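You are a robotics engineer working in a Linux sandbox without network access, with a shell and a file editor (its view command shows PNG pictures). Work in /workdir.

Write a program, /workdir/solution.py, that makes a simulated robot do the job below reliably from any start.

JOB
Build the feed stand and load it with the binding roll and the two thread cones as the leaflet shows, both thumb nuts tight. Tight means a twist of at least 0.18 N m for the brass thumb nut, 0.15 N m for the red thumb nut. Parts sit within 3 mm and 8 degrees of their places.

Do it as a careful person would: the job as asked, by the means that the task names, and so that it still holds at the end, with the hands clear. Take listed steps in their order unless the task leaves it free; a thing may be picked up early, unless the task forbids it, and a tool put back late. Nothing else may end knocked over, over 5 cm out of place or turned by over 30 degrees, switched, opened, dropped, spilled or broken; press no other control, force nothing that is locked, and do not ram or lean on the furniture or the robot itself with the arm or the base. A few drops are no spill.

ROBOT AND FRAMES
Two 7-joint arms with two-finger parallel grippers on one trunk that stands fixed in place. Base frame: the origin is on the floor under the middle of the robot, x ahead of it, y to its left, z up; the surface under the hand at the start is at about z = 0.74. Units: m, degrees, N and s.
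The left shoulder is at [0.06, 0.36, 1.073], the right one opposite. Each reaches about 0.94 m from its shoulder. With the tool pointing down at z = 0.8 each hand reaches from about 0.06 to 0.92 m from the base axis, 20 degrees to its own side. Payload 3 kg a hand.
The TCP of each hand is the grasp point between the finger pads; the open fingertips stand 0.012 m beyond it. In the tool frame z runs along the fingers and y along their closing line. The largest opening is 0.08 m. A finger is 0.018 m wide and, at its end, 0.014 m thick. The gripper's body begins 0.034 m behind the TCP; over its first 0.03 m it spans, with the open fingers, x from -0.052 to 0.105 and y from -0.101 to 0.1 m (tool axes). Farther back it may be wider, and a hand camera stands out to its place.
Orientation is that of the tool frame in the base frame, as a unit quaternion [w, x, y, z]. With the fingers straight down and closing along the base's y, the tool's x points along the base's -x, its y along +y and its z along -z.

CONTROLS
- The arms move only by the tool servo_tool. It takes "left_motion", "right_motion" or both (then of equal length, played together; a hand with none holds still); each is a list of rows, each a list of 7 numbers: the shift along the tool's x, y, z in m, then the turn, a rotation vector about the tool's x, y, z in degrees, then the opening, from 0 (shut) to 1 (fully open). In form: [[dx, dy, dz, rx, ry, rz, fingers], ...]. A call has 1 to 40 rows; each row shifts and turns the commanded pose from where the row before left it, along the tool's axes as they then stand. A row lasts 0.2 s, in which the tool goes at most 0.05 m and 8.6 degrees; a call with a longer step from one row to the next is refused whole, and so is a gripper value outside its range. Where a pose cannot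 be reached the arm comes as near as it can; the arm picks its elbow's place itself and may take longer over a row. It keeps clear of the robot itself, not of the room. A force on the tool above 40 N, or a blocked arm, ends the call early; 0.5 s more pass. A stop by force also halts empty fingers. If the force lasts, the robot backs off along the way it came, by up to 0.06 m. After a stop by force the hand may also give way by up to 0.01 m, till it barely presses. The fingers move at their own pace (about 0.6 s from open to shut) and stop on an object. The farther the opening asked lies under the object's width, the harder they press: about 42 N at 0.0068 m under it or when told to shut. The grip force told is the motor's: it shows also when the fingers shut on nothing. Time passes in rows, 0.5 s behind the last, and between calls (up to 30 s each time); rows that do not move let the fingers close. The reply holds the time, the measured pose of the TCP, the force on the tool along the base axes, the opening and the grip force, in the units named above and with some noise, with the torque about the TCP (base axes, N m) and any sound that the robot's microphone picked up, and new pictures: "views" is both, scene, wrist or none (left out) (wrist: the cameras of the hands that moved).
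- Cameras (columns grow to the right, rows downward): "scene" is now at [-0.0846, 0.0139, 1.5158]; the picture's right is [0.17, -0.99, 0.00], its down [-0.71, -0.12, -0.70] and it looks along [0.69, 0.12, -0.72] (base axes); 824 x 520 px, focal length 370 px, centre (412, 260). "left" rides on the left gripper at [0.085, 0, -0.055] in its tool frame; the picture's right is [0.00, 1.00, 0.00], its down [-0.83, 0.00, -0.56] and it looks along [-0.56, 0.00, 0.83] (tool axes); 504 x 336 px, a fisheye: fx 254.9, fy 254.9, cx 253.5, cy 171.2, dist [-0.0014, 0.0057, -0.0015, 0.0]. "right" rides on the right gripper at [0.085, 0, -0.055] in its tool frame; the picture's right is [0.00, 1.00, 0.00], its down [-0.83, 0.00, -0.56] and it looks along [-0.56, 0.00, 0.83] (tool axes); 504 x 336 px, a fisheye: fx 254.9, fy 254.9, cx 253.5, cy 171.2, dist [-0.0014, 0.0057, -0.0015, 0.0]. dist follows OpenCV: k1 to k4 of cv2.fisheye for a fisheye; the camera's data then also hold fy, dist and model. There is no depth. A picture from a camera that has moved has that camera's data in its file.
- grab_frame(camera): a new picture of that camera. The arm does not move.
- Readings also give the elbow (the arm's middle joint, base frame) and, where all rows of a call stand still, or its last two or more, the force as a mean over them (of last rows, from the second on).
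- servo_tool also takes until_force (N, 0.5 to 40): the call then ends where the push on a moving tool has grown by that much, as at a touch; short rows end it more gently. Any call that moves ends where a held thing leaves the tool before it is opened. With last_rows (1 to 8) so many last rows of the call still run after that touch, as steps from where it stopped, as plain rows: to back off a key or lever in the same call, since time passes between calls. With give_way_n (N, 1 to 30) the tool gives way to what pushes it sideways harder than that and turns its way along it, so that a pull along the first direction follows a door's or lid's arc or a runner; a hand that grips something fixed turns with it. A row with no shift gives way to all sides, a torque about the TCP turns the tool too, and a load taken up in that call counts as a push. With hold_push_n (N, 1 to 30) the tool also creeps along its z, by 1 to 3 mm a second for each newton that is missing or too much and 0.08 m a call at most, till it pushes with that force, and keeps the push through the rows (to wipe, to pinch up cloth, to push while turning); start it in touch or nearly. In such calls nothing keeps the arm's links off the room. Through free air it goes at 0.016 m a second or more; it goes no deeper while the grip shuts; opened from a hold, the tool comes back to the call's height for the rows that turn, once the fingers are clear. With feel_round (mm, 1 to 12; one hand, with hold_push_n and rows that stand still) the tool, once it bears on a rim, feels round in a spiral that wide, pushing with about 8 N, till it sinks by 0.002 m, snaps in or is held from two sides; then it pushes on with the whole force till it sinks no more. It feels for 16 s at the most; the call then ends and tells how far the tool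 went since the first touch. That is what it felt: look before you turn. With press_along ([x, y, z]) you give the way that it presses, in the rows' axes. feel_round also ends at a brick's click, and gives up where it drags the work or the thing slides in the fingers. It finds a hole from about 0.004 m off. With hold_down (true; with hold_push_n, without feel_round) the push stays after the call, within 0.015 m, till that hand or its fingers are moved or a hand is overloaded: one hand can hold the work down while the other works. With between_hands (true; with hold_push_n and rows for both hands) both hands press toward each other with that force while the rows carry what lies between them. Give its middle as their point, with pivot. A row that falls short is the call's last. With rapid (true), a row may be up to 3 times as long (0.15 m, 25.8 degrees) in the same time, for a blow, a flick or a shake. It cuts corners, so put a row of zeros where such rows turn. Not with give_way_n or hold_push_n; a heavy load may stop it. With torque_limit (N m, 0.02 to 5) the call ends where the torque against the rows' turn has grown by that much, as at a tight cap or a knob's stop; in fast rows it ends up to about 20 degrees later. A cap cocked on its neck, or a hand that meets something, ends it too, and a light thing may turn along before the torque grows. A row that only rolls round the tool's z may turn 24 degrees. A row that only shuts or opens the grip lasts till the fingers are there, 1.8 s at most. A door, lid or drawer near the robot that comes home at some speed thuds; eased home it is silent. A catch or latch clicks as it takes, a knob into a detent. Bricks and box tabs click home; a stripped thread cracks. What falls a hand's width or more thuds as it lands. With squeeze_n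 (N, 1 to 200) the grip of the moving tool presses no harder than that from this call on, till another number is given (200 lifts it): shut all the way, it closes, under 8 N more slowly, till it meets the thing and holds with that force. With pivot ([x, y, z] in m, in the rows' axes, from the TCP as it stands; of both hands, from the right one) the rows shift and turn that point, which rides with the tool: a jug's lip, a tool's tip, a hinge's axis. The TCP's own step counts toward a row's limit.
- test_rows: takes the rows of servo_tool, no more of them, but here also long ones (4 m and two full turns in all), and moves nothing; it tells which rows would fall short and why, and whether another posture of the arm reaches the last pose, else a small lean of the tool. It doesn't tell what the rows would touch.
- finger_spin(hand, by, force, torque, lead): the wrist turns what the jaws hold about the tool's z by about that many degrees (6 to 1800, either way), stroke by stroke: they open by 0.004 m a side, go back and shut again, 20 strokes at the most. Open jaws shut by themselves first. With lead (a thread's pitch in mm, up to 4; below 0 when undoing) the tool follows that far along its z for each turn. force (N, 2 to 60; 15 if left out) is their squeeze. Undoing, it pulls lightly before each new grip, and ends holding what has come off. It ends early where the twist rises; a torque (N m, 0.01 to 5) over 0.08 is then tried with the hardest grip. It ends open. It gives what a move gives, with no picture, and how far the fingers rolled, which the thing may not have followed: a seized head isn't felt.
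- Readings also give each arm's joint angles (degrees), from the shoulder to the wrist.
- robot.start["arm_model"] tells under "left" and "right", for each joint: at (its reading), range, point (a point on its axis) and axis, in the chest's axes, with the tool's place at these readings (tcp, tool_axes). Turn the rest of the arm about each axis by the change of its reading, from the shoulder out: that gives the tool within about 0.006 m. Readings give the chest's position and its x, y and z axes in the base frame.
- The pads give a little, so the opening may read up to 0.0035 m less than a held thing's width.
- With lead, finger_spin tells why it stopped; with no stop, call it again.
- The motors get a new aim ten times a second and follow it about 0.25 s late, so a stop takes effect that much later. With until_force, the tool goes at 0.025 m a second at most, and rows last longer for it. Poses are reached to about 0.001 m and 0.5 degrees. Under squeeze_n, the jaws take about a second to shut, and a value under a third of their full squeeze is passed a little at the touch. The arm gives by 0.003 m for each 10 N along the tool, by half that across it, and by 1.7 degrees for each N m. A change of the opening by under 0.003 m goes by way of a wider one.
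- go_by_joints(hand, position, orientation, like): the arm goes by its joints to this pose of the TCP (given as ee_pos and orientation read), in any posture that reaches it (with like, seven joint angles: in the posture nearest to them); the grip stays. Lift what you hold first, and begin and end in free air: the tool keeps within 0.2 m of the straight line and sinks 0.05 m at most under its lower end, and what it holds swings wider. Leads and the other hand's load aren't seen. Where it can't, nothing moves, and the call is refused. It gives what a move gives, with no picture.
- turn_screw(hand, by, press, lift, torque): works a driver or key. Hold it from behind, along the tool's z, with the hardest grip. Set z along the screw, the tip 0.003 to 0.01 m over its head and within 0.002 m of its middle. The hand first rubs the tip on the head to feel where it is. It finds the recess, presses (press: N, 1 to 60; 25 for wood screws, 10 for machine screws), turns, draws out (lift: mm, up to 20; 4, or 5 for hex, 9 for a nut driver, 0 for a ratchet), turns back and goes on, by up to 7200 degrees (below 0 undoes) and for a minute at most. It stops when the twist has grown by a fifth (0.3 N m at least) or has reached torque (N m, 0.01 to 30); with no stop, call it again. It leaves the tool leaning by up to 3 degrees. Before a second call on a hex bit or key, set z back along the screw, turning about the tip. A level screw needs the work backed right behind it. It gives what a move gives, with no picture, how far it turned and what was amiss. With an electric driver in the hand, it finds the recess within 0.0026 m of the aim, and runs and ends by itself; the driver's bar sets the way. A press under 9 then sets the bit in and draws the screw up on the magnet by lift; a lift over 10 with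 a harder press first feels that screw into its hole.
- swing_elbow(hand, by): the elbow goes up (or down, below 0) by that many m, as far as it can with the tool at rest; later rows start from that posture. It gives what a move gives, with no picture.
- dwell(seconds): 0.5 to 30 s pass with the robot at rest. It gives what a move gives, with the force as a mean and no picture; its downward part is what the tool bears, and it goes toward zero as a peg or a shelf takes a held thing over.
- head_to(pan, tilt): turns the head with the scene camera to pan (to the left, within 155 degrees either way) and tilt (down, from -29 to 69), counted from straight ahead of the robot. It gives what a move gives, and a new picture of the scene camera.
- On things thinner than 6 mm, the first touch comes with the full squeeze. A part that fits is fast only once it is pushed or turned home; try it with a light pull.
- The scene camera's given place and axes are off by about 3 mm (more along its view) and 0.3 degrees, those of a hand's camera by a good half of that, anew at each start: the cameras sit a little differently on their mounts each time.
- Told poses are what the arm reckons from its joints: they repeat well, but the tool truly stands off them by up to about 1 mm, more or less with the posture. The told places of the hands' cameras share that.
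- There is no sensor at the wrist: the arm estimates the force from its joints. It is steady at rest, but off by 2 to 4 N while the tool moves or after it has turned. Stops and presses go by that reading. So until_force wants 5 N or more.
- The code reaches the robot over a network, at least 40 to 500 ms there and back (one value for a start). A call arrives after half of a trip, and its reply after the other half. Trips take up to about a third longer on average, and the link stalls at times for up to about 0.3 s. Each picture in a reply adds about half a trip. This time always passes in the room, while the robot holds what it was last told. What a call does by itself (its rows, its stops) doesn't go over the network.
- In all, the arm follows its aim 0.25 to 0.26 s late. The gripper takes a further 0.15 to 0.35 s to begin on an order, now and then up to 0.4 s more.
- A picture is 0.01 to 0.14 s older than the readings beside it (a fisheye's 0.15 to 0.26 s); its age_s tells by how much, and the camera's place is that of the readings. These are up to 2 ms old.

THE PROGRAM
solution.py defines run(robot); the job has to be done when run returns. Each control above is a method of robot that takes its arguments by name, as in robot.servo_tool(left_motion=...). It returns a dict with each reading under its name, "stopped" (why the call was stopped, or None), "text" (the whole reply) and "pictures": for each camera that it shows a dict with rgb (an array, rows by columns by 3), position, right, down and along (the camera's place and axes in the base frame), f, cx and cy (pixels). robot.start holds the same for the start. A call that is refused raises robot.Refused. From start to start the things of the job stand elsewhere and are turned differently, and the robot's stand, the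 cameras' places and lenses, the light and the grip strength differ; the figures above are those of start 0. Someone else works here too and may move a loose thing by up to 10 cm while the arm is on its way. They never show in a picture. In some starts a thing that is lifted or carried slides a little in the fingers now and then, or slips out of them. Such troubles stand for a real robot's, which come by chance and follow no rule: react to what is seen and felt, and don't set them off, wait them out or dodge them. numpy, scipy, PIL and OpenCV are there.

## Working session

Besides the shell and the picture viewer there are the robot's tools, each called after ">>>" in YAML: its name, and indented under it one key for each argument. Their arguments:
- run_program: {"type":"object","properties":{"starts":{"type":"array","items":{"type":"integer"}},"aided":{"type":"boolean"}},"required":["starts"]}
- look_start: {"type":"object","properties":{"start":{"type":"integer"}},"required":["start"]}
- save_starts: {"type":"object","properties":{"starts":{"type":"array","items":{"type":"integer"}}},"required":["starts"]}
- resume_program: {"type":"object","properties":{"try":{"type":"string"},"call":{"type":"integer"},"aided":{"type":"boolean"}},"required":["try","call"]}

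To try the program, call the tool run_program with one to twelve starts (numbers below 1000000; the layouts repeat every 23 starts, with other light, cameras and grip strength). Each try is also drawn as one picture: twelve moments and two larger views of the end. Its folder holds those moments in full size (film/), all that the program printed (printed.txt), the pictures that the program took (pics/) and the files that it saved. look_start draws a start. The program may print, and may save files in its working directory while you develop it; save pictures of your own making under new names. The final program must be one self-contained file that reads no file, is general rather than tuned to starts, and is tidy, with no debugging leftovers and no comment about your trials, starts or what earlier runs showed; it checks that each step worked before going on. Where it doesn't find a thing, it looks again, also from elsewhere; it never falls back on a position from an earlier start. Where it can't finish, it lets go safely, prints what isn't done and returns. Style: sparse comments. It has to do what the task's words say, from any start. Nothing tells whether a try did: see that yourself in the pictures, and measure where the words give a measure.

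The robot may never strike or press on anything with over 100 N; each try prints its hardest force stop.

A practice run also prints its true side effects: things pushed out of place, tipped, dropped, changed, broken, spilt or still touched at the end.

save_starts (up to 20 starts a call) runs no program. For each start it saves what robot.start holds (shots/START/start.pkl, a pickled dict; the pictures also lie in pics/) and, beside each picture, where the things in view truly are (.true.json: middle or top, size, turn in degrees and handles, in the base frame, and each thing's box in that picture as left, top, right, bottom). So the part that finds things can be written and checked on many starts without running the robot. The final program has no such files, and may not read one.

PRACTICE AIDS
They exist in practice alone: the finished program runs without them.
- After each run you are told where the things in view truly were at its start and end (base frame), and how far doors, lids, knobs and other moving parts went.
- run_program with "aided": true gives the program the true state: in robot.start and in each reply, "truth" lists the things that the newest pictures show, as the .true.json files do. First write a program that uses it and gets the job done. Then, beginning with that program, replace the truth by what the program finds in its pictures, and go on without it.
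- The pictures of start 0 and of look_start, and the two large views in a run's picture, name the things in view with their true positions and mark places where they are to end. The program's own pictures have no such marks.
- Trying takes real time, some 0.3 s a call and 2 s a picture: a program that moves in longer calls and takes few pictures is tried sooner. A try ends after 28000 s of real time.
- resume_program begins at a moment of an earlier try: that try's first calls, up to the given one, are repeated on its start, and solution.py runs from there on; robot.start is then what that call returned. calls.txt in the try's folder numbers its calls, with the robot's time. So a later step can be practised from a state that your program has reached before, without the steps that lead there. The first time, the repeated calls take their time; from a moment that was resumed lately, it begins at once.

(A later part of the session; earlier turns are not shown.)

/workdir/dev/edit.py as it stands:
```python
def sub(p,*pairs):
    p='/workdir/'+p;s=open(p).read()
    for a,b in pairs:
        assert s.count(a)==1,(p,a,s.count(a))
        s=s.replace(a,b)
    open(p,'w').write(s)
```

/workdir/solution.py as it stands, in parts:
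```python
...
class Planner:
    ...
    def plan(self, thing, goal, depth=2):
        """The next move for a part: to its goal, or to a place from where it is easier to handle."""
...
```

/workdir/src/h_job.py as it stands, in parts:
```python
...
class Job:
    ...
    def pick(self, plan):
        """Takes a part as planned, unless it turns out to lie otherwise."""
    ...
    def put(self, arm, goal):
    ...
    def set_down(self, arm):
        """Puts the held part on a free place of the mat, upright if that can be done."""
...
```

```bash
cd /workdir; cat src/g_eyes.py
```

```text
# ---------------------------------------------------------------- looking

class Eyes:
    """Takes the pictures and keeps the bench up to date."""

    def __init__(self, bench, arms, planner):
        self.bench, self.arms, self.planner = bench, arms, planner

    def park(self, arm):
        if np.linalg.norm(arm.tool[:3, 3] - arm.rest[:3, 3]) > 20:
            arm.move(*self.planner.route(arm, arm.rest))
        if arm.swivel > 12:
            arm.unswivel()

    def travel(self, arm, end, look=False):
        far = apart(arm.tool[:3, 3], end[:3, 3]) > 100
        for other in self.arms:
            if other is not arm or (not arm.held and arm.swivel > (12 if far else 20)):
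                self.park(other)
        return arm.move(*self.planner.route(arm, end), look=look)

    def overview(self, arm, again=0):
        """High poses from which a hand sees its half of the table."""
        x, y, _ = self.bench.base.T[:3, 3]
        stops = [[(-115, 130, 0), (-115, 380, 0), (75, 330, -90), (75, 150, 70)],
                 [(-130, 260, 0), (-20, 380, 70), (60, 250, -30), (-20, 40, -140), (-60, 60, 60)]][again]
        return [tool_at((x + dx, y + arm.sign * dy, 1020), arm.sign * yaw) for dx, dy, yaw in stops]

    def find_base(self, views):
        base, places = self.bench.base, grid(np.arange(450, 950, 5.), np.arange(-400, 500, 5.), [MAT_TOP + 12])
        blue = np.max([view.colour(view.project(places), BLUE) * view.shows(places) for view in views], 0)
        place = places[cv2.blur(blue.reshape(100, -1), (68, 30)).argmax()] - 12 * UP
        line, others = np.arange(-30, 31, 3.), self.bench.screens(base, *[part for part in self.bench.parts if part.seated])
        score, T = max((search(base.shape, pose(place, turn(z=a)), views, others, grid(line, line, [0]))
                        for a in range(-21, 22, 3)), key=first)
        T, _ = refine(base.shape, T, views, others, [5, 5, 0, 0.1, 0.1, 2], windows=(6, 4, 3, 2))
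        score = likeness(base.shape, T, views, others)[0]
        log('base', T, score)
        return T if score > 0.4 else None

    def survey(self):
        """Finds the base, calibrates both cameras on it, and finds the mat and the parts."""
        bench, views, high = self.bench, [], []
        for arm in self.arms:
            arm.move(raised(arm.tool, max(0, 1020 - arm.tool[2, 3])), arm.rest)
            arm.unswivel()
        for y in (150, 30, 280):
            views.append(self.arms[0].move(tool_at((560, y, 1020)), look=True))
            bench.base.T = self.find_base(views)
            if bench.base.T is not None:
                break
        else:
            raise Trouble('the base is not to be seen')
        for arm in self.arms:
            over = bench.base.T[:3, 3] * [1, 1, 0] + [0, 40 * arm.sign, 0]
            round_base = [tool_at(over + z * UP, heading(over - arm.shoulder) + arm.sign * yaw)
                          for z, yaw in ((990, 80), (905, 80), (905, 0), (905, -80), (905, -160))]
            views = [arm.move(T, look=True) for T in self.overview(arm) + round_base]
            arm.move(raised(arm.tool, 115), arm.rest)
            self.park(arm)
            bench.base.T, share = refine(bench.base.shape, bench.base.T, views, np.zeros((0, 5)), [5, 5, 0, 0.1, 0.1, 2],
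                                         mount=arm.mount, windows=(8, 6, 4, 3, 2, 2, 1.5, 1.5))
            log('calibrated', arm, bench.base.T, share)
            high += views[:5]
        line = np.arange(-40, 41, 2.)
        _, T = search(SHAPES['mat'], raised(bench.base.T, TABLE_TOP - MAT_TOP), high, bench.screens(), grid(line, line, [0]))
        bench.mat, _ = refine(SHAPES['mat'], T, high, bench.screens(), [5, 5, 0.1, 0, 0, 1])
        for part in bench.parts:
            score = bench.find(part, high)
            log('found', part, score)

    def seek(self, thing, goal=None):
        """Looks for a part on its post and round the place where it was last, then all over the table."""
        if goal and thing.last is not None and apart(thing.last, goal.T[:3, 3]) < 60:
            views = [self.travel(*self.planner.vantage(goal), look=True)]
            self.inspect_host(goal, views)
            if self.on_post(thing, goal, views, goal.entry + 14):
                return
        rounds = [[(arm, T) for T in self.overview(arm, again)] for again in (0, 1) for arm in self.arms]
        if thing.last is not None:
            arm = min(self.arms, key=lambda arm: apart(arm.shoulder, thing.last))
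            out = unit((thing.last - arm.shoulder) * [1, 1, 0])
            over = arm.shoulder + out * min(apart(arm.shoulder, thing.last) - 30, 740) - 80 * UP
            over[1] = min(over[1], self.bench.free_y)
            tools = np.array([tool_at(over, heading(out) + arm.sign * yaw) for yaw in range(70, -131, -20)])
            tools = tools[self.planner.strain(arm, tools, 80) < np.inf]
            if len(tools):
                rounds.insert(0, [(arm, T) for T in tools[[0, len(tools) // 2, -1]]])
        views, before = [], None
        for stops in rounds:
            for arm, T in stops:
                if self.planner.strain(arm, T[None], 80)[0] < np.inf:
                    views.append(self.travel(arm, T, look=True))
                    self.watch(views[-1])
            score = self.bench.find(thing, views)
            log('found', thing, score)
            if score > thing.sure or (score > thing.fair and before is not None and apart(before, thing.middle) < 6):
                return
            before = thing.middle if score else None
        if thing.T is None:
            raise Trouble(f'the {thing.name} is not to be found')

    def watch(self, view):
        """Gives up the loose parts that a picture should show and does not. Tells whether there are any."""
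        line, gone = np.arange(-3, 4, 1.5), []
        for part in self.bench.parts:
            if part.T is not None and not part.goal and not part.standing and np.linalg.norm(part.middle - view.eye) < 330:
                seen = part.shape, part.T, [view], self.bench.screens(part)
                if view.features(*seen[:2], seen[3])[1] > 0.6 and search(*seen, grid(line, line, [0]))[0] < 0.6 * part.fair:
                    gone.append(part)
        for part in gone:
            log('gone', part.name)
            part.lose()
        return bool(gone)

    def inspect(self, thing, views):
        """Measures a part that should be where it was. Tells whether it is."""
        bench, shape, line = self.bench, thing.look, np.arange(-4., 5)
        others = bench.screens(thing)

        def fit(T, doubt=0.):
            uneven = tilt(T) > 3 or thing.goal or abs(bench.inside_mat(thing.middle)[0]) < shape.radius + 3
            lean = 1 if thing.name in RODS and not thing.goal else 4 if uneven else 0.4
            _, T = search(shape, T, views, others, grid(line, line, [0]))
            T, _ = refine(shape, T, views, others, [2, 2, 1 + lean / 4, lean, lean, 3])
            return support(shape, T, views, others) - doubt, T

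        fits = [fit(thing.T)]
        if not thing.goal and thing.name not in RODS and (thing.last is not None or fits[0][0] < 0.08):
            fits += [fit(bench.match(thing, thing.middle, views, ways)[1], 0.02) for ways in bench.attitudes(thing, thing.middle)]
        _, T = max(fits, key=first)
        score = likeness(shape, T, views, others)[0]
        log('inspect', thing, T, views, score, fits[0][0])
        if score > thing.fair:
            bench.settle(thing, T)
        return score > thing.fair

    def inspect_hold(self, arm, view):
        """Measures how a part sits in the fingers. Tells by how much it has moved."""
        thing, tool, views = arm.held, arm.tool, [view]
        shape, others = thing.shape, self.bench.screens(thing)
        firm, _ = refine(shape, thing.T, views, others, [0.6, 0.3, 0.6, 0.3, 0.7, 0.3], tool, windows=(3, 2, 1.5, 1.5))
        shifts, fits = grid(np.arange(-6., 7), [0], np.arange(-6., 14)) @ tool[:3, :3].T, []
        for a in (0, -3, 3, -6, 6, -10, 10, -15, 15, -21, 21, -28, 28):
            _, T = search(shape, tool @ pose(axes=turn(y=a)) @ arm.hold, views, others, shifts)
            T, _ = refine(shape, T, views, others, [1.5, 0.4, 2, 0.5, 3, 0.5], tool, windows=(4, 3, 2, 1.5))
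            fits.append((support(shape, T, views, others) - 0.002 * angle(T[:3, 2], firm[:3, 2]), T))
        steady = support(shape, firm, views, others)
        best, slid = max(fits, key=first)
        T = slid if best > 1.8 * max(steady, 0) + 0.06 else firm
        log('hold', arm, firm, slid, views, [steady, best], T is slid)
        moved = np.linalg.norm(apply(T, shape.edges[:, :3]) - apply(thing.T, shape.edges[:, :3]), axis=1).max()
        thing.T, arm.hold = T, inverse(tool) @ T
        return moved

    def inspect_host(self, goal, views):
        """Measures the base, and the lean of the pin or mast that a part is to go on."""
        bench, host = self.bench, goal.host
        T, share = refine(bench.base.shape, bench.base.T, views, bench.screens(bench.base), [1.5, 1.5, 0.8, 0.1, 0.1, 0.3],
                          pose(goal.T[:3, 3]), windows=(6, 4, 3, 2, 1.5))
        log('host', bench.base, T, views, share)
        if share < 0.3:
            raise Trouble('the base is not where it was')
        bench.move_base(T)
        if host is not bench.base:
            T, share = refine(host.shape, host.T, views, bench.screens(host), [0.15, 0.15, 0.3, 0.8, 0.8, 1],
                              raised(host.T, 10), windows=(6, 4, 3, 2, 1.5))
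            log('host', host, T, views, share)
            if share > 0.3:
                bench.move_post(host, T)
            elif share < 0.2 and bench.stack(host) == [host]:
                host.lose()
                raise Trouble(f'the {host.name} is not in its socket')

    def on_post(self, thing, goal, views, highest):
        """Looks for a part on its post, up to so high over its seat. Tells whether it is there."""
        shape, others, seat = thing.shape, self.bench.screens(thing), goal.seat
        line = np.arange(-1.5, 1.6, 0.75)
        _, T = max((search(shape, seat @ pose(UP * h), views, others, grid(line, line, line))
                    for h in np.arange(0, highest + 1, 3)), key=first)
        T, share = refine(shape, seat @ pose(UP * (T[2, 3] - seat[2, 3])), views, others, [0.5, 0.5, 2, 0.8, 0.8, 2])
        score = likeness(shape, T, views, others)[0]
        log('onpost', thing, goal, T, views, score, share)
        if score + share < {'spring': 1.05, 'pin': 0.85, 'mast': 0.88}.get(thing.name, 0.73):
            return False
        thing.T, thing.goal, thing.standing = T, goal, False
        thing.seated = goal.height(thing) < 4 and goal.kind != 'thread'
        return True
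```

```bash
cd /workdir; cat src/h_job.py; cat dev/devlog.py; cat /tmp/drops.txt; cat build.py; cat dev/lib.py
```

```text
# ---------------------------------------------------------------- the job

# Each step: the part, its post, the height of its foot over the base's foot, and the height at which it meets the post.
Step = namedtuple('Step', 'name post foot entry')
STEPS = [Step(*step) for step in [
    ('roller', ROLLER_PIN, 12, 47), ('washer', SPINDLE, 12, 86), ('white flange', SPINDLE, 16, 86),
    ('roll', SPINDLE, 31, 86), ('yellow flange', SPINDLE, 44, 86), ('spring', SPINDLE, 61, 86),
    ('brass nut', SPINDLE, 76.9, 85),
    *[(name, socket, *heights) for name, *heights in (('pin', 12, 29.6), ('plate', 30, 96), ('pad', 33, 96), ('holder', 41, 96))
      for socket in SOCKETS],
    ('black cone', SOCKETS[0], 41, 96), ('red cone', SOCKETS[1], 41, 96),
    ('mast', MAST_SOCKET, 12, 42), ('guide', MAST_SOCKET, 162, 180), ('red nut', MAST_SOCKET, 184.2, 192)]]
THREADS = {'brass nut': (1.25, 0.18), 'red nut': (1.0, 0.15)}  # pitch, and the least twist in N m
TRIES = 10


class Job:
    def __init__(self, robot):
        self.bench, self.arms = Bench(), [Arm(robot, side) for side in ('left', 'right')]
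        self.planner = Planner(self.bench, self.arms)
        self.eyes = Eyes(self.bench, self.arms, self.planner)

    def pick(self, plan):
        """Takes a part as planned, unless it turns out to lie otherwise."""
        arm, thing, eyes = plan.arm, plan.thing, self.eyes
        on_part, out = inverse(thing.T) @ plan.tool, way_out(thing.T)
        arm.opening, views = plan.grip.opening, []
        for lookout in (self.planner.lookout(arm, plan.tool, out), None):
            views.append(eyes.travel(arm, shifted(thing.T @ on_part, 28 * out) if lookout is None else lookout, look=True))
            if not eyes.inspect(thing, views):
                thing.lose(mistaken=True)
            if eyes.watch(views[-1]) or thing.T is None:
                return False
            change = inverse(plan.tool) @ thing.T @ on_part
            if np.linalg.norm(change[:3, 3]) > 5 or tilt(change) > 6:
                return False
        tool = thing.T @ on_part
        arm.move(shifted(tool, 20 * out))
        if arm.feel(tool, 4, 10) > 2.5 and arm.feel(tool, 2, 10) > 2.5:
            arm.bumps.append(arm.tool)
            raise Trouble(f'the fingers met something at the {thing.name}')
        arm.fingers(0, squeeze_n=GRASPS[thing.name][1])
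        log('grip', arm, plan)
        if abs(arm.width - plan.grip.width) > 6.5:
            raise Trouble(f'the fingers missed the {thing.name}')
        rise = max(45, thing.goal.entry - thing.goal.height(thing) + 25) * out if thing.goal else 45 * UP
        self.bench.lift(thing)
        arm.held, arm.grip_width, thing.goal = thing, max(plan.grip.width, arm.width), None
        arm.hold = shifted(inverse(plan.grip.tool), (inverse(arm.tool) @ tool)[:3, 3] * [1, 0, 1])
        arm.move(shifted(arm.tool, rise), step=12)
        return True

    def lower(self, arm, goal):
        """Brings the held part onto its goal, down to where it can be let go."""
        thing, misses = arm.held, 0
        for _ in range(7):
            cost, spin, release = self.planner.placing(arm, thing, inverse(arm.hold), arm.grip_width, goal)
            if cost == np.inf or misses > 2:
                break

            def at(height, nudge=0):
                aside = turn(z=nudge) @ [0.7 * (misses + 1) * bool(nudge), 0, 0]
                return shifted(goal.T @ spin @ inverse(arm.hold), aside + height * way_out(goal.T))

            view = self.eyes.travel(arm, at(goal.entry + HOVER + 35 * (thing.name == 'mast')), look=True)
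            moved = self.eyes.inspect_hold(arm, view)
            if goal.host:
                self.eyes.inspect_host(goal, [view])
            if moved > 3:
                continue
            for nudge in ([0], [0, 90, 180, 270, 360], [45, 135, 225, 315])[misses]:
                arm.move(at(goal.entry + 6, nudge))
                log('aim', arm, goal)
                if goal.kind in ('mat', 'thread'):
                    left = arm.feel(at(goal.entry - 2, nudge), 1.2, 6)
                    log('touch', arm, left)
                    if left < 4.5 or goal.kind == 'mat':
                        return spin
                    continue
                left = arm.feel(at(goal.entry - 6, nudge), 1.2, 7)
                log('entry', arm, left)
                if left < 2:
                    arm.feel(at(release + 4), 5, 9)
                    left = arm.feel(at(release - (release == 0)), 1.5, 8)
                    log('down', arm, left)
                    return spin
            misses += 1
        raise Trouble(f'the {thing.name} would not go to its place')

    def let_go(self, arm):
        arm.held = None
        arm.fingers(arm.grip_width + FINGER_ROOM)

    def put(self, arm, goal):
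        thing = arm.held
        spin = self.lower(arm, goal)
        if goal.kind == 'thread':
            return self.screw(arm, goal)
        self.let_go(arm)
        clear = max(goal.T[2, 3] + goal.entry + 25 - thing.T[2, 3], 0) + 20
        thing.T = goal.T @ spin
        try:
            arm.move(raised(arm.tool, 20), step=10)
            view = arm.move(raised(arm.tool, clear), look=True)
            if goal.kind == 'hub':
                view = self.centre_roll(arm, goal, spin[:3, 3])
            if not (self.eyes.on_post(thing, goal, [view], 0) and thing.seated if goal.host else self.eyes.inspect(thing, [view])):
                raise Trouble(f'the {thing.name} does not sit in its place')
        except Trouble:
            thing.lose()
            raise

    def centre_roll(self, arm, goal, aside):
        """Pushes the roll with two fingers till it drops over the hub."""
        arm.opening = 60
        self.eyes.travel(arm, raised(goal.T @ pusher(aside, 72), 60))
        arm.move(goal.T @ pusher(aside, 72), step=15)
        arm.feel(goal.T @ pusher(aside, 52), 3, 9)
        left = arm.feel(goal.T @ pusher(aside, 45), 1.2, 8)
        log('push', arm, left)
        return arm.move(goal.T @ pusher(aside, 54), raised(goal.T @ pusher(aside, 54), 85), step=25, look=True)

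    def stroke(self, arm, start, squeeze, by, rate, pitch=0., stages=1):
        """Grips, turns clockwise, lets go and winds back. The fingers slip once the nut holds. Tells the most twist felt."""
        arm.move(start)
        arm.fingers(0, squeeze_n=squeeze)
        gripped, moments = arm.width > arm.grip_width - 6, []
        for _ in range(stages):
            arm.roll(by / stages, rate, pitch, 3 * (stages > 1))
            moments.append(arm.moment[2])
        log('stroke', arm, squeeze)
        self.let_go(arm)
        twist = np.ptp(moments + [arm.moment[2]])
        log('twist', _r(np.subtract(moments, arm.moment[2]), 2), arm.moment) if stages > 1 else None
        arm.roll(arm.coordinates(arm.tool)[5] - arm.coordinates(start)[5], 20)
        if not gripped:
            raise Trouble('the nut has left its post')
        return twist

    def screw(self, arm, goal):
        """Runs the nut down with a light grip till it sinks no more, then tightens it with a firm one."""
        nut, axes, reach = arm.held, arm.tool[:3, :3], arm.hold[2, 3]
        (pitch, tight), height, arm.held = THREADS[nut.name], min(goal.height(nut), goal.entry), None

        def at(height):
            return pose(goal.T[:3, 3] + goal.T[:3, 2] * (max(height, 0) + reach), axes)

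        def measure(above):
            view = arm.move(at(height + above), look=True)
            self.eyes.inspect_host(goal, [view])
            if not self.eyes.on_post(nut, goal, [view], goal.entry + 3):
                raise Trouble(f'the {nut.name} is not on its post')
            return goal.height(nut)

        try:
            for _ in range(7):
                count = 3 if height > 3.5 else 2
                for level in height - np.arange(count) * pitch * 2 / 3:
                    self.stroke(arm, at(level), 11, 240, 20 if count == 3 else 12, pitch)
                before, height = height, measure(25)
                if before - height < 0.5 * pitch and height < 3.5:
                    break
            else:
                raise Trouble(f'the {nut.name} does not go down')
            twists = []
            while len(twists) < 2 or max(twists) < tight:
                if len(twists) > 3:
                    raise Trouble(f'the {nut.name} does not get tight')
                twists.append(self.stroke(arm, at(height), 30, 75, 5, stages=5))
            measure(25)
            arm.move(at(height + 45))
        except Trouble:
            nut.lose()
            raise
        nut.seated = True

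    def screw_on(self, nut, goal):
        """Goes on with a nut that is already on its thread."""
        grip = grips(nut)[0]
        _, spin, arm = min(((*self.planner.placing(arm, nut, grip.tool, grip.width, goal)[:2], arm) for arm in self.arms), key=first)
        if spin is None:
            raise Trouble(f'the {nut.name} is out of reach')
        arm.opening, arm.grip_width, arm.hold = grip.opening, grip.width, inverse(grip.tool)
        self.eyes.inspect_host(goal, [self.eyes.travel(arm, raised(goal.T @ spin @ grip.tool, goal.height(nut) + 25), look=True)])
        arm.held = nut
        self.screw(arm, goal)

    def set_down(self, arm):
        """Puts the held part on a free place of the mat, upright if that can be done."""
        thing = arm.held
        arm.follow(arm.line(arm.tool, raised(arm.tool, 40), 15))
        for spot, _ in self.planner.spots(thing, arm.tool[:3, 3]):
            with suppress(Trouble):
                self.put(arm, spot)
            if not arm.held:
                return
        for end in self.planner.layings(arm):
            with suppress(Trouble):
                if arm.held:
                    self.eyes.travel(arm, raised(end, 30))
                break
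        if arm.held:
            arm.feel(raised(arm.tool, TABLE_TOP - arm.tool[2, 3]), 3, 6)
            thing.lose()
            self.let_go(arm)
            arm.move(raised(arm.tool, 60), step=15)

    def recover(self):
        """Frees the hands after a step has gone wrong."""
        for arm in self.arms:
            if arm.held:
                self.set_down(arm)
            if not arm.held and apart(arm.tool[:3, 3], arm.rest[:3, 3]) > 20:
                arm.fingers(min(max(arm.opening, arm.width + FINGER_ROOM), 80))
                arm.follow(arm.line(arm.tool, raised(arm.tool, max(30, 900 - arm.tool[2, 3])), 15))

    def undone(self):
        done = [part.goal.step for part in self.bench.parts if part.seated]
        return [step for step in STEPS if step not in done]

    def goal(self, step):
        kind = 'hub' if step.name == 'roll' else 'thread' if step.name in THREADS else 'post'
        for part in self.bench.parts:
            if part.seated and part.name in RODS and part.goal.step.post == step.post:
                return Goal(part, pose(UP * (step.foot - part.goal.step.foot)), step.entry - step.foot, kind, step)
        return Goal(self.bench.base, pose((*step.post, step.foot)), step.entry - step.foot, kind, step)

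    def missing(self, step):
        return [part for part in self.bench.parts if part.T is None and (part.name == step.name or part.last is not None)]

    def advance(self, step):
        """Makes the next move toward a step of the leaflet."""
        goal, parts = self.goal(step), self.bench.parts
        for part in self.missing(step):
            taken = any(other.goal and other.goal.step == step for other in parts)
            self.eyes.seek(part, goal if part.name == step.name and not taken else None)
        if self.missing(step) or step not in self.undone():
            return
        things = [part for part in parts if part.name == step.name and not part.seated]
        things = [part for part in things if part.goal] or things
        if goal.kind == 'thread' and things[0].goal:
            return self.screw_on(things[0], goal)
        plan = self.planner.next_move(things, goal)
        log('plan', step.name, plan, goal)
        if not plan.arm:
            things[0].lose(mistaken=True)
            raise Trouble(f'there is no way to take the {step.name}')
        try:
            if self.pick(plan):
                self.put(plan.arm, plan.goal) if plan.goal else self.set_down(plan.arm)
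        except Trouble:
            if not plan.arm.held:
                plan.thing.lose()
            raise

    def build(self):
        tries = dict.fromkeys(STEPS, 0)
        try:
            self.eyes.survey()
            while steps := self.undone():
                tries[steps[0]] += 1
                if tries[steps[0]] > TRIES or any(arm.held for arm in self.arms):
                    raise Trouble(f'the {steps[0].name} could not be fitted')
                try:
                    self.advance(steps[0])
                except Trouble as trouble:
                    print(f'Trying again: {trouble}.')
                    log('trouble', self)
                    with suppress(Trouble):
                        self.recover()
            print('The feed stand is built and loaded, and both thumb nuts are tight.')
        except Trouble as trouble:
            print(f'Stopped: {trouble}. Not fitted: {", ".join(step.name for step in self.undone())}.')
        for arm in self.arms:
            with suppress(Trouble):
                arm.move(raised(arm.tool, max(0, 1020 - arm.tool[2, 3])), arm.rest)


def run(robot):
    Job(robot).build()


# ---- development logging
import pickle, time
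REC = dict(views={}, fits=[], calls=0, moves=[])
STATE = {}
def _r(v, n=1): return np.round(np.asarray(v, float), n).tolist()
def _rv(T): return Rotation.from_matrix(T[:3, :3]).as_rotvec(degrees=True)
def _d(A, B, at=None):
    at = np.zeros(3) if at is None else at
    return '%s %s' % (_r(apply(B, at) - apply(A, at)), _r(_rv(pose(axes=B[:3, :3] @ A[:3, :3].T))))
LINES = []
def say(*a):
    LINES.append('%4d %5.0f ' % (REC['calls'], STATE.get('t', 0)) + ' '.join(map(str, a)))
    open('log.txt', 'a').write(LINES[-1] + '\n')
def _fit(kind, thing, T, views, **k):
    b = STATE['job'].bench
    REC['fits'].append(dict(kind=kind, name=thing.name, standing=thing.standing, before=thing.T, T=T, views=[v.id for v in views], others=b.screens(thing), call=REC['calls'], **k))
TRUE = {'washer': 'washer', 'white flange': 'white', 'roll': 'binding', 'yellow flange': 'yellow', 'spring': 'spring', 'roller': 'roller', 'pin': 'spool pin', 'plate': 'plate', 'pad': 'foam', 'holder': 'holder', 'black cone': 'black thread', 'red cone': 'red thread'}
def _true(thing, T):
    mid = apply(T, UP * thing.shape.height / 2)
    L = [t for t in STATE.get('truth') or [] if TRUE.get(thing.name, '?') in t['name']]
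    if not L: return ''
    t = min(L, key=lambda t: np.linalg.norm(mid - 1000 * np.array(t['centre'])))
    return 'TRUE-est %s tilt %s' % (_r(1000 * np.array(t['centre']) - mid), t['tilt'])
def log(kind, *a):
    if kind == 'follow':
        arm, part, opt = a
        REC['moves'].append((REC['calls'], arm.side, part[-1], arm.tool, arm.force, arm.width, arm.reply[arm.side + '_joint angles'], opt, arm.reply[arm.side + '_elbow']))
        if arm.reply['stopped'] and 'until_force' not in opt: say('STOPPED', arm.reply['stopped'], _r(arm.tool[:3, 3]))
        extra = [l for l in arm.reply['text'].split('\n') if any(w in l.lower() for w in ('sound', 'thud', 'crack', 'click', 'heard', 'microphone'))]
        if extra: say('SOUND', extra)
    elif kind == 'view':
        arm, v = a; v.id = REC['calls']
        REC['views'][v.id] = dict(side=arm.side, tool=arm.tool, width=arm.width, mount=arm.mount, mat_colour=v.mat_colour, truth=arm.reply.get('truth'))
    elif kind == 'base': say('base', _r(a[0][:3, 3]), _r(_rv(a[0])), _r(a[1], 2))
    elif kind == 'calibrated': say('calibrated', a[0].side, _r(a[1][:3, 3]), _r(_rv(a[1]), 2), 'mount', _r(a[0].mount[:3, 3]), _r(_rv(a[0].mount), 2), _r(a[2], 2))
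    elif kind == 'found': say('found', a[0].name, _r(a[1], 2), *(() if a[0].T is None else (_r(a[0].T[:3, 3]), 't%d' % tilt(a[0].T), a[0].standing)))
    elif kind == 'inspect':
        t, T, views, score, share = a; _fit(kind, t, T, views, score=score); say('  inspect', t.name, _d(t.T, T), 'score %.2f share %.2f' % (score, share), _true(t, T))
    elif kind == 'hold':
        arm, firm, slid, views, scores, took = a; t = arm.held; I = inverse(arm.tool); _fit(kind, t, firm, views, slid=slid, scores=scores)
        say('  hold', 'firm', _d(I @ t.T, I @ firm), 'slid', _d(I @ t.T, I @ slid), _r(scores, 2), 'SLID' * took, _true(t, firm))
    elif kind == 'host':
        t, T, views, share = a; _fit(kind, t, T, views, score=share); say('  host', t.name, _d(t.T, T, UP * t.shape.height), 'share %.2f' % share, 'at', _r(T[:3, 3]), 't%.1f' % tilt(T))
    elif kind == 'onpost':
        t, goal, T, views, score, share = a; _fit(kind, t, T, views, score=score); say('  onpost', t.name, _r(T[:3, 3] - goal.seat[:3, 3]), 't%.1f' % tilt(T), 'score %.2f share %.2f' % (score, share), _true(t, T))
    elif kind == 'plan':
        name, p, goal = a
        say('PLAN', name, *(('none',) if not p.arm else (p.thing.name, p.arm.side, 'cost %.1f pitch %d' % (p.cost, angle(p.grip.tool[:3, 2], -UP)), 'from', _r(p.thing.T[:3, 3], 0), '' if p.goal is goal else 'to %s' % _r(p.goal.T[:3, 3], 0) if p.goal else 'FETCH')))
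        REC.setdefault('states', {})[REC['calls']] = _state(STATE['job']); pickle.dump(REC, open('rec.pkl', 'wb'))
    elif kind == 'aim':
        arm, goal = a; t = arm.held
        if 'truth' in STATE['robot'].start and t.name in TRUE and goal.host:
            r = STATE['robot'].grab_frame(camera=arm.side); REC['calls'] += 1
            v = View(r['pictures'][arm.side], arm.tool, arm.width, arm.mount, arm.mat_colour); v.id = REC['calls']
            REC['views'][v.id] = dict(side=arm.side, tool=arm.tool, width=arm.width, mount=arm.mount, mat_colour=v.mat_colour, truth=r.get('truth'))
            _fit('aim', t, t.T, [v], goal=goal.T)
            L = [q for q in r.get('truth') or [] if TRUE[t.name] in q['name']]
            if L:
                q = min(L, key=lambda q: np.linalg.norm(t.middle - 1000 * np.array(q['centre'])))
                b = STATE['job'].bench.base.T; nominal = np.array([695, 60 + 50 * round((b[1, 3] - 60) / 50), 0]) + apply(inverse(b), goal.T[:3, 3])
                e = (1000 * np.array(q['centre']) - nominal) * [1, 1, 0]
                say('  AIM', t.name, 'true miss', _r(e[:2], 2), 'tool', _r((e @ arm.tool[:3, :3])[:2], 2), 'believed', _r((t.middle - goal.T[:3, 3])[:2], 2), 'tilt', q['tilt'])
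    elif kind == 'grip': say('  grip w %.1f (%.1f) F %s' % (a[0].width, a[1].grip.width, _r(a[0].force)), a[0].reply[a[0].side + '_grasp_force'])
    elif kind in ('touch', 'entry', 'down', 'push'): say('  ' + kind, 'left %.1f F %s' % (a[1], _r(a[0].force)), 'z %.1f' % a[0].tool[2, 3], 'stop' if a[0].reply['stopped'] else '')
    elif kind == 'stroke': say('    stroke', a[1], 'w %.1f F %s M %s z %.1f' % (a[0].width, _r(a[0].force), a[0].reply[a[0].side + '_moment'], a[0].tool[2, 3]), a[0].reply[a[0].side + '_grasp_force'])
    elif kind == 'trouble':
        import sys
        say('TROUBLE', sys.exc_info()[1]); REC.setdefault('states', {})[REC['calls']] = _state(STATE['job'])
    else: say(kind, *a)
def _state(job):
    b = job.bench
    return dict(base=b.base.T, mat=b.mat, stands=[(t.name, t.T) for t in b.stands], arms=[(a.mount.copy(), a.mat_colour) for a in job.arms],
                parts=[(t.T, t.standing, t.seated, STEPS.index(t.goal.step) if t.goal else None, t.last) for t in b.parts])
def _restore(job, S):
    b = job.bench; b.base.T, b.mat, b.stands = S['base'], S['mat'], [Thing(*s) for s in S['stands']]
    for a, (m, c) in zip(job.arms, S['arms']): a.mount[:] = m; a.mat_colour = c
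    for t, (T, st, se, k, last) in sorted(zip(b.parts, S['parts']), key=lambda x: -1 if x[1][3] is None else x[1][3]):
        t.T, t.standing, t.last = T, st, last
        t.goal = None if k is None else job.goal(STEPS[k]); t.seated = se
    job.recover()
RESUME, DROPS = None, {}
def _drops(job):
    lower = job.lower
    def dropping(arm, goal):
        name = arm.held.name
        if DROPS.get(name):
            share = DROPS[name].pop(0)
            if share is None: share = RANDOM.uniform(0.1, 0.95)
            way = job.planner.route(arm, raised(goal.T @ job.planner.placing(arm, arm.held, inverse(arm.hold), arm.grip_width, goal)[1] @ inverse(arm.hold), goal.entry + HOVER))
            poses = sum([arm.line(a, b) for a, b in zip([arm.tool] + way, way)], [])
            arm.follow(poses[:max(1, int(share * len(poses)))]); thing = arm.held; arm.held = None; w = arm.width
            arm.fingers(w + 10); arm.fingers(0); thing.lose(); say('FORCED DROP', name, _r(arm.tool[:3, 3]))
            raise Trouble('dropped')
        return lower(arm, goal)
    job.lower = dropping
    advance, undone, count, skipped = job.advance, job.undone, {}, []
    def advancing(step):
        count[step] = count.get(step, 0) + 1
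        if count[step] > 8 or (count[step] > 3 and STATE.get('unfound') == step):
            say('SKIPPED', step.name); print('SKIPPED', step.name); skipped.extend(s for s in STEPS[STEPS.index(step):] if s.post == step.post)
            for p in job.bench.parts:
                if p.T is None and p.last is not None: p.last = None
            return
        try: advance(step)
        except Trouble as t:
            if 'not to be found' in str(t): STATE['unfound'] = step; count[step] += 3
            raise
    job.advance, job.undone = advancing, lambda: [s for s in undone() if s not in skipped]
class Counting:
    def __init__(s, robot): s.robot = robot; s.start = robot.start; s.Refused = robot.Refused
    def __getattr__(s, name):
        def call(**k):
            r = getattr(s.robot, name)(**k); REC['calls'] += 1
            STATE['t'] = r.get('time_s', STATE.get('t', 0))
            if r.get('pictures'): STATE['truth'] = r.get('truth')
            return r
        return call
def run(robot):
    STATE['robot'] = robot; job = STATE['job'] = Job(Counting(robot))
    if RESUME: job.eyes.survey = lambda: _restore(job, pickle.loads(RESUME))
    if DROPS:
        plans = DROPS.pop('by', None)
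        if plans: DROPS.update(plans[int(abs(robot.start['pictures']['left']['rgb'].astype(int).sum())) % len(plans)])
        global RANDOM
        RANDOM = np.random.default_rng(int(robot.start['pictures']['left']['rgb'].astype(int).sum()))
        say('DROPS', DROPS); _drops(job)
    try:
        job.build()
    finally:
        REC['end'] = [(t.name, t.T, t.seated) for t in [job.bench.base] + job.bench.parts]
        pickle.dump(REC, open('rec.pkl', 'wb'))
N = [None]
DROPS = {'by': [{'spring': N*1, 'pin': N*1, 'holder': N*1, 'mast': N*1, 'red nut': N*1, 'washer': N*1, 'plate': N*1},
                {'roller': N*1, 'spring': N*1, 'brass nut': N*1, 'pin': N*2, 'black cone': N*1, 'mast': N*1, 'guide': N*1},
                {'white flange': N*1, 'spring': N*1, 'pin': N*1, 'pad': N*1, 'red cone': N*1, 'mast': N*1, 'guide': N*1, 'red nut': N*1},
                {'roll': N*1, 'yellow flange': N*1, 'brass nut': N*1, 'pin': N*1, 'holder': N*2, 'plate': N*1, 'mast': N*1}]}
"""python build.py [final]: joins src/ into solution.py"""
import glob, re, sys
text = ''.join(open(f).read() + '\n' for f in sorted(glob.glob('/workdir/src/[a-z]_*.py'))).rstrip('\n') + '\n'
text = re.sub(r'\n{4,}', '\n\n\n', text)
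if sys.argv[1:] == ['final']:
    text = re.sub(r'^ *log\(.*\n', '', text, flags=re.M)
else:
    text += open('/workdir/dev/devlog.py').read()
compile(text, 'solution.py', 'exec')
open('/workdir/solution.py', 'w').write(text)
print(len(text.split('\n')), 'lines')
import sys,glob,os
sys.path.insert(0,'/workdir/dev')
from ds import *
from geo import axes
for _f in sorted(glob.glob('/workdir/src/[a-z]_*.py')): exec(compile(open(_f).read(),_f,'exec'))
NONE=np.zeros((0,5))
def tool_of(p):
    A=axes(p).T;N=np.array([[0,1,0],[-.8262,0,-.5634],[-.5634,0,.8262]]).T
    return pose(1000*np.array(p['position'])-A@CAMERA_FROM_TOOL,A@N.T)
def views_of(d):
    out={}
    for side in ('left','right'):
        mount=np.eye(4);col=None;out[side]=[]
        for s in d['shots']:
            if s['side']!=side: continue
            v=View(s['pic'],tool_of(s['pic']),80,mount,col);col=v.mat_colour;v.rgb=s['pic']['rgb'];v.tag=s['tag'];out[side].append(v)
    return out
def overlay(v,items,others=NONE,size=320,box=None,pad=8):
    R=[v.features(sh,T,others)[0] for sh,T in items];R=np.vstack(R)
    if not len(R): return np.zeros((size,size,3),np.uint8)
    uv=v.project(R[:,:3]);b=uv if box is None else v.project(box)
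    c=(b.min(0)+b.max(0))/2;h=(b.max(0)-b.min(0)).max()/2+pad;k=size/2/h
    M=np.array([[-k,0,size/2+k*c[0]],[0,-k,size/2+k*c[1]]])
    im=cv2.warpAffine((255*(v.rgb/255.)**0.7).astype(np.uint8),M,(size,size),flags=cv2.INTER_CUBIC)
    for q,r in zip(uv@M[:,:2].T+M[:,2],R): cv2.circle(im,tuple(int(a) for a in np.round(q)),1,(255,0,255) if r[6:9].any() else (0,255,255),-1)
    return im
PAL=np.array([(255,0,0),(255,140,0),(255,255,0),(0,200,0),(0,80,255),(150,100,50),(0,0,0),(255,255,255),(255,0,255),(120,160,150)],float)
def classes(v):
    m=v.colours.reshape(11,*v.clear.shape)[:10].copy();m[8]*=0.6;m[9]*=0.5
    im=np.where((m.max(0)>0.3)[...,None],PAL[m.argmax(0)],70)*(0.4+0.6*v.clear[...,None])
    return im.astype(np.uint8)[::-1,::-1]
import pickle
def calibrated(k):
    d=data(k);V=views_of(d);C=pickle.load(open('/workdir/dev/calib.pkl','rb'))
    for side in V: V[side][0].mount[:]=C[k,side][0]
    d['base']=C[k,'left'][1];d['bases']={s:C[k,s][1] for s in V}
    return d,V
def rv(T): return Rotation.from_matrix(T[:3,:3]).as_rotvec(degrees=True)
TRUE={'washer':'washer','white flange':'white','roll':'binding','yellow flange':'yellow','spring':'spring','roller':'roller','pin':'spool pin','plate':'plate','pad':'foam','holder':'holder','black cone':'black thread','red cone':'red thread'}
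def true_err(d,name,T):
    mid=apply(T,UP*SHAPES[name].height/2)
    if name=='mast': return np.linalg.norm(mid-[845,-338+d['off'],842]),0
    if name=='guide': return np.linalg.norm(mid-[863.5,181+d['off'],772]),0
    if name not in TRUE: return -1,0
    return min((np.linalg.norm(mid-1000*np.array(t['centre'])),t['tilt']) for t in d['start'] if TRUE[name] in t['name'])
def log(*a,**k): pass
def bench_of(k):
    b=Bench();b.base.T,b.mat,P=pickle.load(open('/workdir/dev/found%d.pkl'%k,'rb'))
    for t,(T,st) in zip(b.parts,P): t.T,t.standing=T,st
    return b
class Fake:
    start={s+k:v for s,y in (('left',.38),('right',-.38)) for k,v in (('_opening',.08),('_orientation',[0,0,1,0]),('_ee_pos',[.43,y,1.1]),('_ft_force',[0,0,0]),('_joint angles',[0]*7),('_moment',[0]*3))}
def run_dir(n): return glob.glob('/workdir/runs/%03d_*'%n)[0] if isinstance(n,int) else '/workdir/runs/'+n.replace('_','_start').replace('startstart','start')
class Run:
    def __init__(s,n):
        s.dir=run_dir(n);s.rec=pickle.load(open(s.dir+'/rec.pkl','rb'));s.fits=s.rec['fits']
        fs=sorted([f for f in glob.glob(s.dir+'/pics/*.png') if num(f)>0 and 'scene' not in f],key=num)
        s.files={};s.cache={};k=0
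        for i in sorted(s.rec['views']):
            r=s.rec['views'][i]
            while k<len(fs) and (r['side'] not in fs[k] or np.linalg.norm(1000*np.array(json.load(open(fs[k][:-3]+'json'))['position'])-apply(r['tool'],[85,0,-55]))>4): k+=1
            if k<len(fs): s.files[i]=fs[k];k+=1
    def view(s,i):
        if i not in s.cache:
            r=s.rec['views'][i];p=pic(s.files[i]);v=View(p,r['tool'],r['width'],r['mount'],r['mat_colour']);v.rgb=p['rgb'];v.id=i;v.truth=r['truth'];v.side=r['side'];s.cache[i]=v
        return s.cache[i]
def look_of(f): return SHAPES[f['name']]+SHAPES[STANDS[f['name']]] if f['standing'] else SHAPES[f['name']]
def raw(v,P,size=320,pad=8):
    uv=v.project(P);c=(uv.min(0)+uv.max(0))/2;h=(uv.max(0)-uv.min(0)).max()/2+pad;k=size/2/h
    M=np.array([[-k,0,size/2+k*c[0]],[0,-k,size/2+k*c[1]]])
    return cv2.warpAffine((255*(v.rgb/255.)**0.7).astype(np.uint8),M,(size,size),flags=cv2.INTER_CUBIC)
def job_of(n,call=None):
    S=Run(n).rec['states'];S=S[call if call is not None else max(S)];job=Job(Fake);b=job.bench
    b.base.T,b.mat,b.stands=S['base'],S['mat'],[Thing(*s) for s in S['stands']]
    for t,(T,st,se,k,last) in sorted(zip(b.parts,S['parts']),key=lambda x:-1 if x[1][3] is None else x[1][3]):
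        t.T,t.standing,t.last=T,st,last;t.goal=None if k is None else job.goal(STEPS[k]);t.seated=se
    return job
def part(job,name,k=0): return [p for p in job.bench.parts if p.name==name][k]
```

```bash
cd /workdir/dev; python - <<'E'
from edit import sub
sub('src/h_job.py',("""            if self.pick(plan):
                self.put(plan.arm, plan.goal) if plan.goal else self.set_down(plan.arm)
""","""            if not self.pick(plan):
                return
            if plan.goal:
                self.put(plan.arm, plan.goal)
            else:
                self.set_down(plan.arm)
"""))
E
cd ..; python build.py final; python -m pyflakes solution.py 2>&1 | head
```

```text
1819 lines
python3.13: No module named pyflakes
```

>>> run_program:
  starts: [46,48]

```text
start 46: the program ran to its end; ended at 1244 s after 533 calls; force stops 0; side effects: none; picture: runs/032_start46/film.png
truly, at the start (base frame, m): red felt washer middle [0.72, 0.292, 0.763], turned -90.0 degrees; white reel flange middle [0.78, 0.45, 0.759], turned 119.0 degrees; small binding roll middle [0.82, 0.298, 0.764], turned -90.0 degrees; yellow reel flange middle [0.615, 0.489, 0.76], turned 170.0 degrees; brake spring middle [0.653, 0.322, 0.769], turned -90.0 degrees; green guide roller middle [0.593, 0.295, 0.776], turned -90.0 degrees; spool pin middle [0.593, -0.155, 0.794], turned -90.0 degrees; spool plate middle [0.835, -0.168, 0.765], turned -90.0 degrees; orange foam pad middle [0.747, -0.168, 0.765], turned -90.0 degrees; cone holder middle [0.838, -0.41, 0.755], turned -167.0 degrees; small black thread cone middle [0.921, -0.357, 0.785], turned -27.0 degrees; spool pin middle [0.593, -0.207, 0.794], turned -90.0 degrees; spool plate middle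 [0.835, -0.256, 0.765], turned -90.0 degrees; orange foam pad middle [0.747, -0.256, 0.765], turned -90.0 degrees; cone holder middle [0.819, -0.099, 0.772], turned 46.0 degrees; small red thread cone middle [0.665, -0.316, 0.797], turned 133.0 degrees
truly, at the end (base frame, m): white reel flange middle [0.694, 0.16, 0.775], turned -22.0 degrees; small binding roll middle [0.695, 0.159, 0.783], turned -99.0 degrees; yellow reel flange middle [0.694, 0.16, 0.804], turned 113.0 degrees; brake spring middle [0.695, 0.16, 0.821], turned 120.0 degrees; green guide roller middle [0.639, 0.09, 0.779], turned 170.0 degrees; spool plate middle [0.677, -0.06, 0.786], turned -30.0 degrees; orange foam pad middle [0.677, 0.038, 0.789], turned -9.0 degrees; small black thread cone middle [0.677, 0.038, 0.838], turned 64.0 degrees; spool plate middle [0.677, 0.038, 0.786], turned -39.0 degrees; orange foam pad middle [0.677, -0.06, 0.789], turned -111.0 degrees; small red thread cone middle [0.676, -0.061, 0.838], turned 132.0 degrees; square mast middle [0.741, -0.011, 0.854], turned -3.0 degrees; thread guide arm middle [0.71, -0.009, 0.925], turned -93.0 degrees; brass thumb nut middle [0.695, 0.16, 0.836], turned -54.0 degrees; red thumb nut middle [0.741, -0.011, 0.944], turned 63.0 degrees; door lever middle [0.389, 0.616, 1.021], turned to -0.0 degrees (shut 0.0, open 40.0)
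truly, parts that move: door lever turns from 0 (shut) to 40 (open) degrees: -0 at the start, -0 to -0 on the way, -0 at the end
Trying again: the white flange slipped out of the fingers.
Trying again: the pad slipped out of the fingers.
The feed stand is built and loaded, and both thumb nuts are tight.

start 48: the program ran to its end; ended at 1113 s after 492 calls; force stops 0; side effects: none; picture: runs/032_start48/film.png
truly, at the start (base frame, m): red felt washer middle [0.72, 0.242, 0.763], turned -90.0 degrees; white reel flange middle [0.841, 0.456, 0.758], turned 81.0 degrees; small binding roll middle [0.82, 0.248, 0.764], turned -90.0 degrees; yellow reel flange middle [0.65, 0.388, 0.76], turned 5.0 degrees; brake spring middle [0.653, 0.272, 0.769], turned -90.0 degrees; green guide roller middle [0.593, 0.245, 0.776], turned -90.0 degrees; spool pin middle [0.593, -0.205, 0.794], turned -90.0 degrees; spool plate middle [0.835, -0.218, 0.765], turned -90.0 degrees; orange foam pad middle [0.747, -0.218, 0.765], turned -90.0 degrees; cone holder middle [0.597, -0.384, 0.772], turned 160.0 degrees; small black thread cone middle [0.563, -0.15, 0.797], turned 33.0 degrees; spool pin middle [0.593, -0.257, 0.794], turned -90.0 degrees; spool plate middle [0.835, -0.306, 0.765], turned -90.0 degrees; orange foam pad middle [0.747, -0.306, 0.765], turned -90.0 degrees; cone holder middle [0.597, -0.455, 0.76], turned -24.0 degrees; small red thread cone middle [0.697, -0.471, 0.785], turned -172.0 degrees
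truly, at the end (base frame, m): white reel flange middle [0.695, 0.11, 0.775], turned -79.0 degrees; small binding roll middle [0.696, 0.109, 0.783], turned -81.0 degrees; yellow reel flange middle [0.695, 0.11, 0.804], turned -16.0 degrees; brake spring middle [0.695, 0.11, 0.821], turned -140.0 degrees; green guide roller middle [0.639, 0.04, 0.779], turned -160.0 degrees; spool plate middle [0.677, -0.11, 0.786], turned 0.0 degrees; orange foam pad middle [0.676, -0.012, 0.789], turned -1.0 degrees; small black thread cone middle [0.676, -0.012, 0.838], turned 33.0 degrees; spool plate middle [0.677, -0.012, 0.786], turned 9.0 degrees; orange foam pad middle [0.677, -0.11, 0.789], turned 40.0 degrees; small red thread cone middle [0.677, -0.111, 0.838], turned -172.0 degrees; square mast middle [0.741, -0.061, 0.854], turned -91.0 degrees; thread guide arm middle [0.711, -0.06, 0.925], turned -91.0 degrees; brass thumb nut middle [0.695, 0.11, 0.836], turned -174.0 degrees; red thumb nut middle [0.741, -0.061, 0.944], turned 114.0 degrees; door lever middle [0.389, 0.566, 1.021], turned to -0.0 degrees (shut 0.0, open 40.0)
truly, parts that move: door lever turns from 0 (shut) to 40 (open) degrees: -0 at the start, -0 to -0 on the way, -0 at the end
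The feed stand is built and loaded, and both thumb nuts are tight.
```

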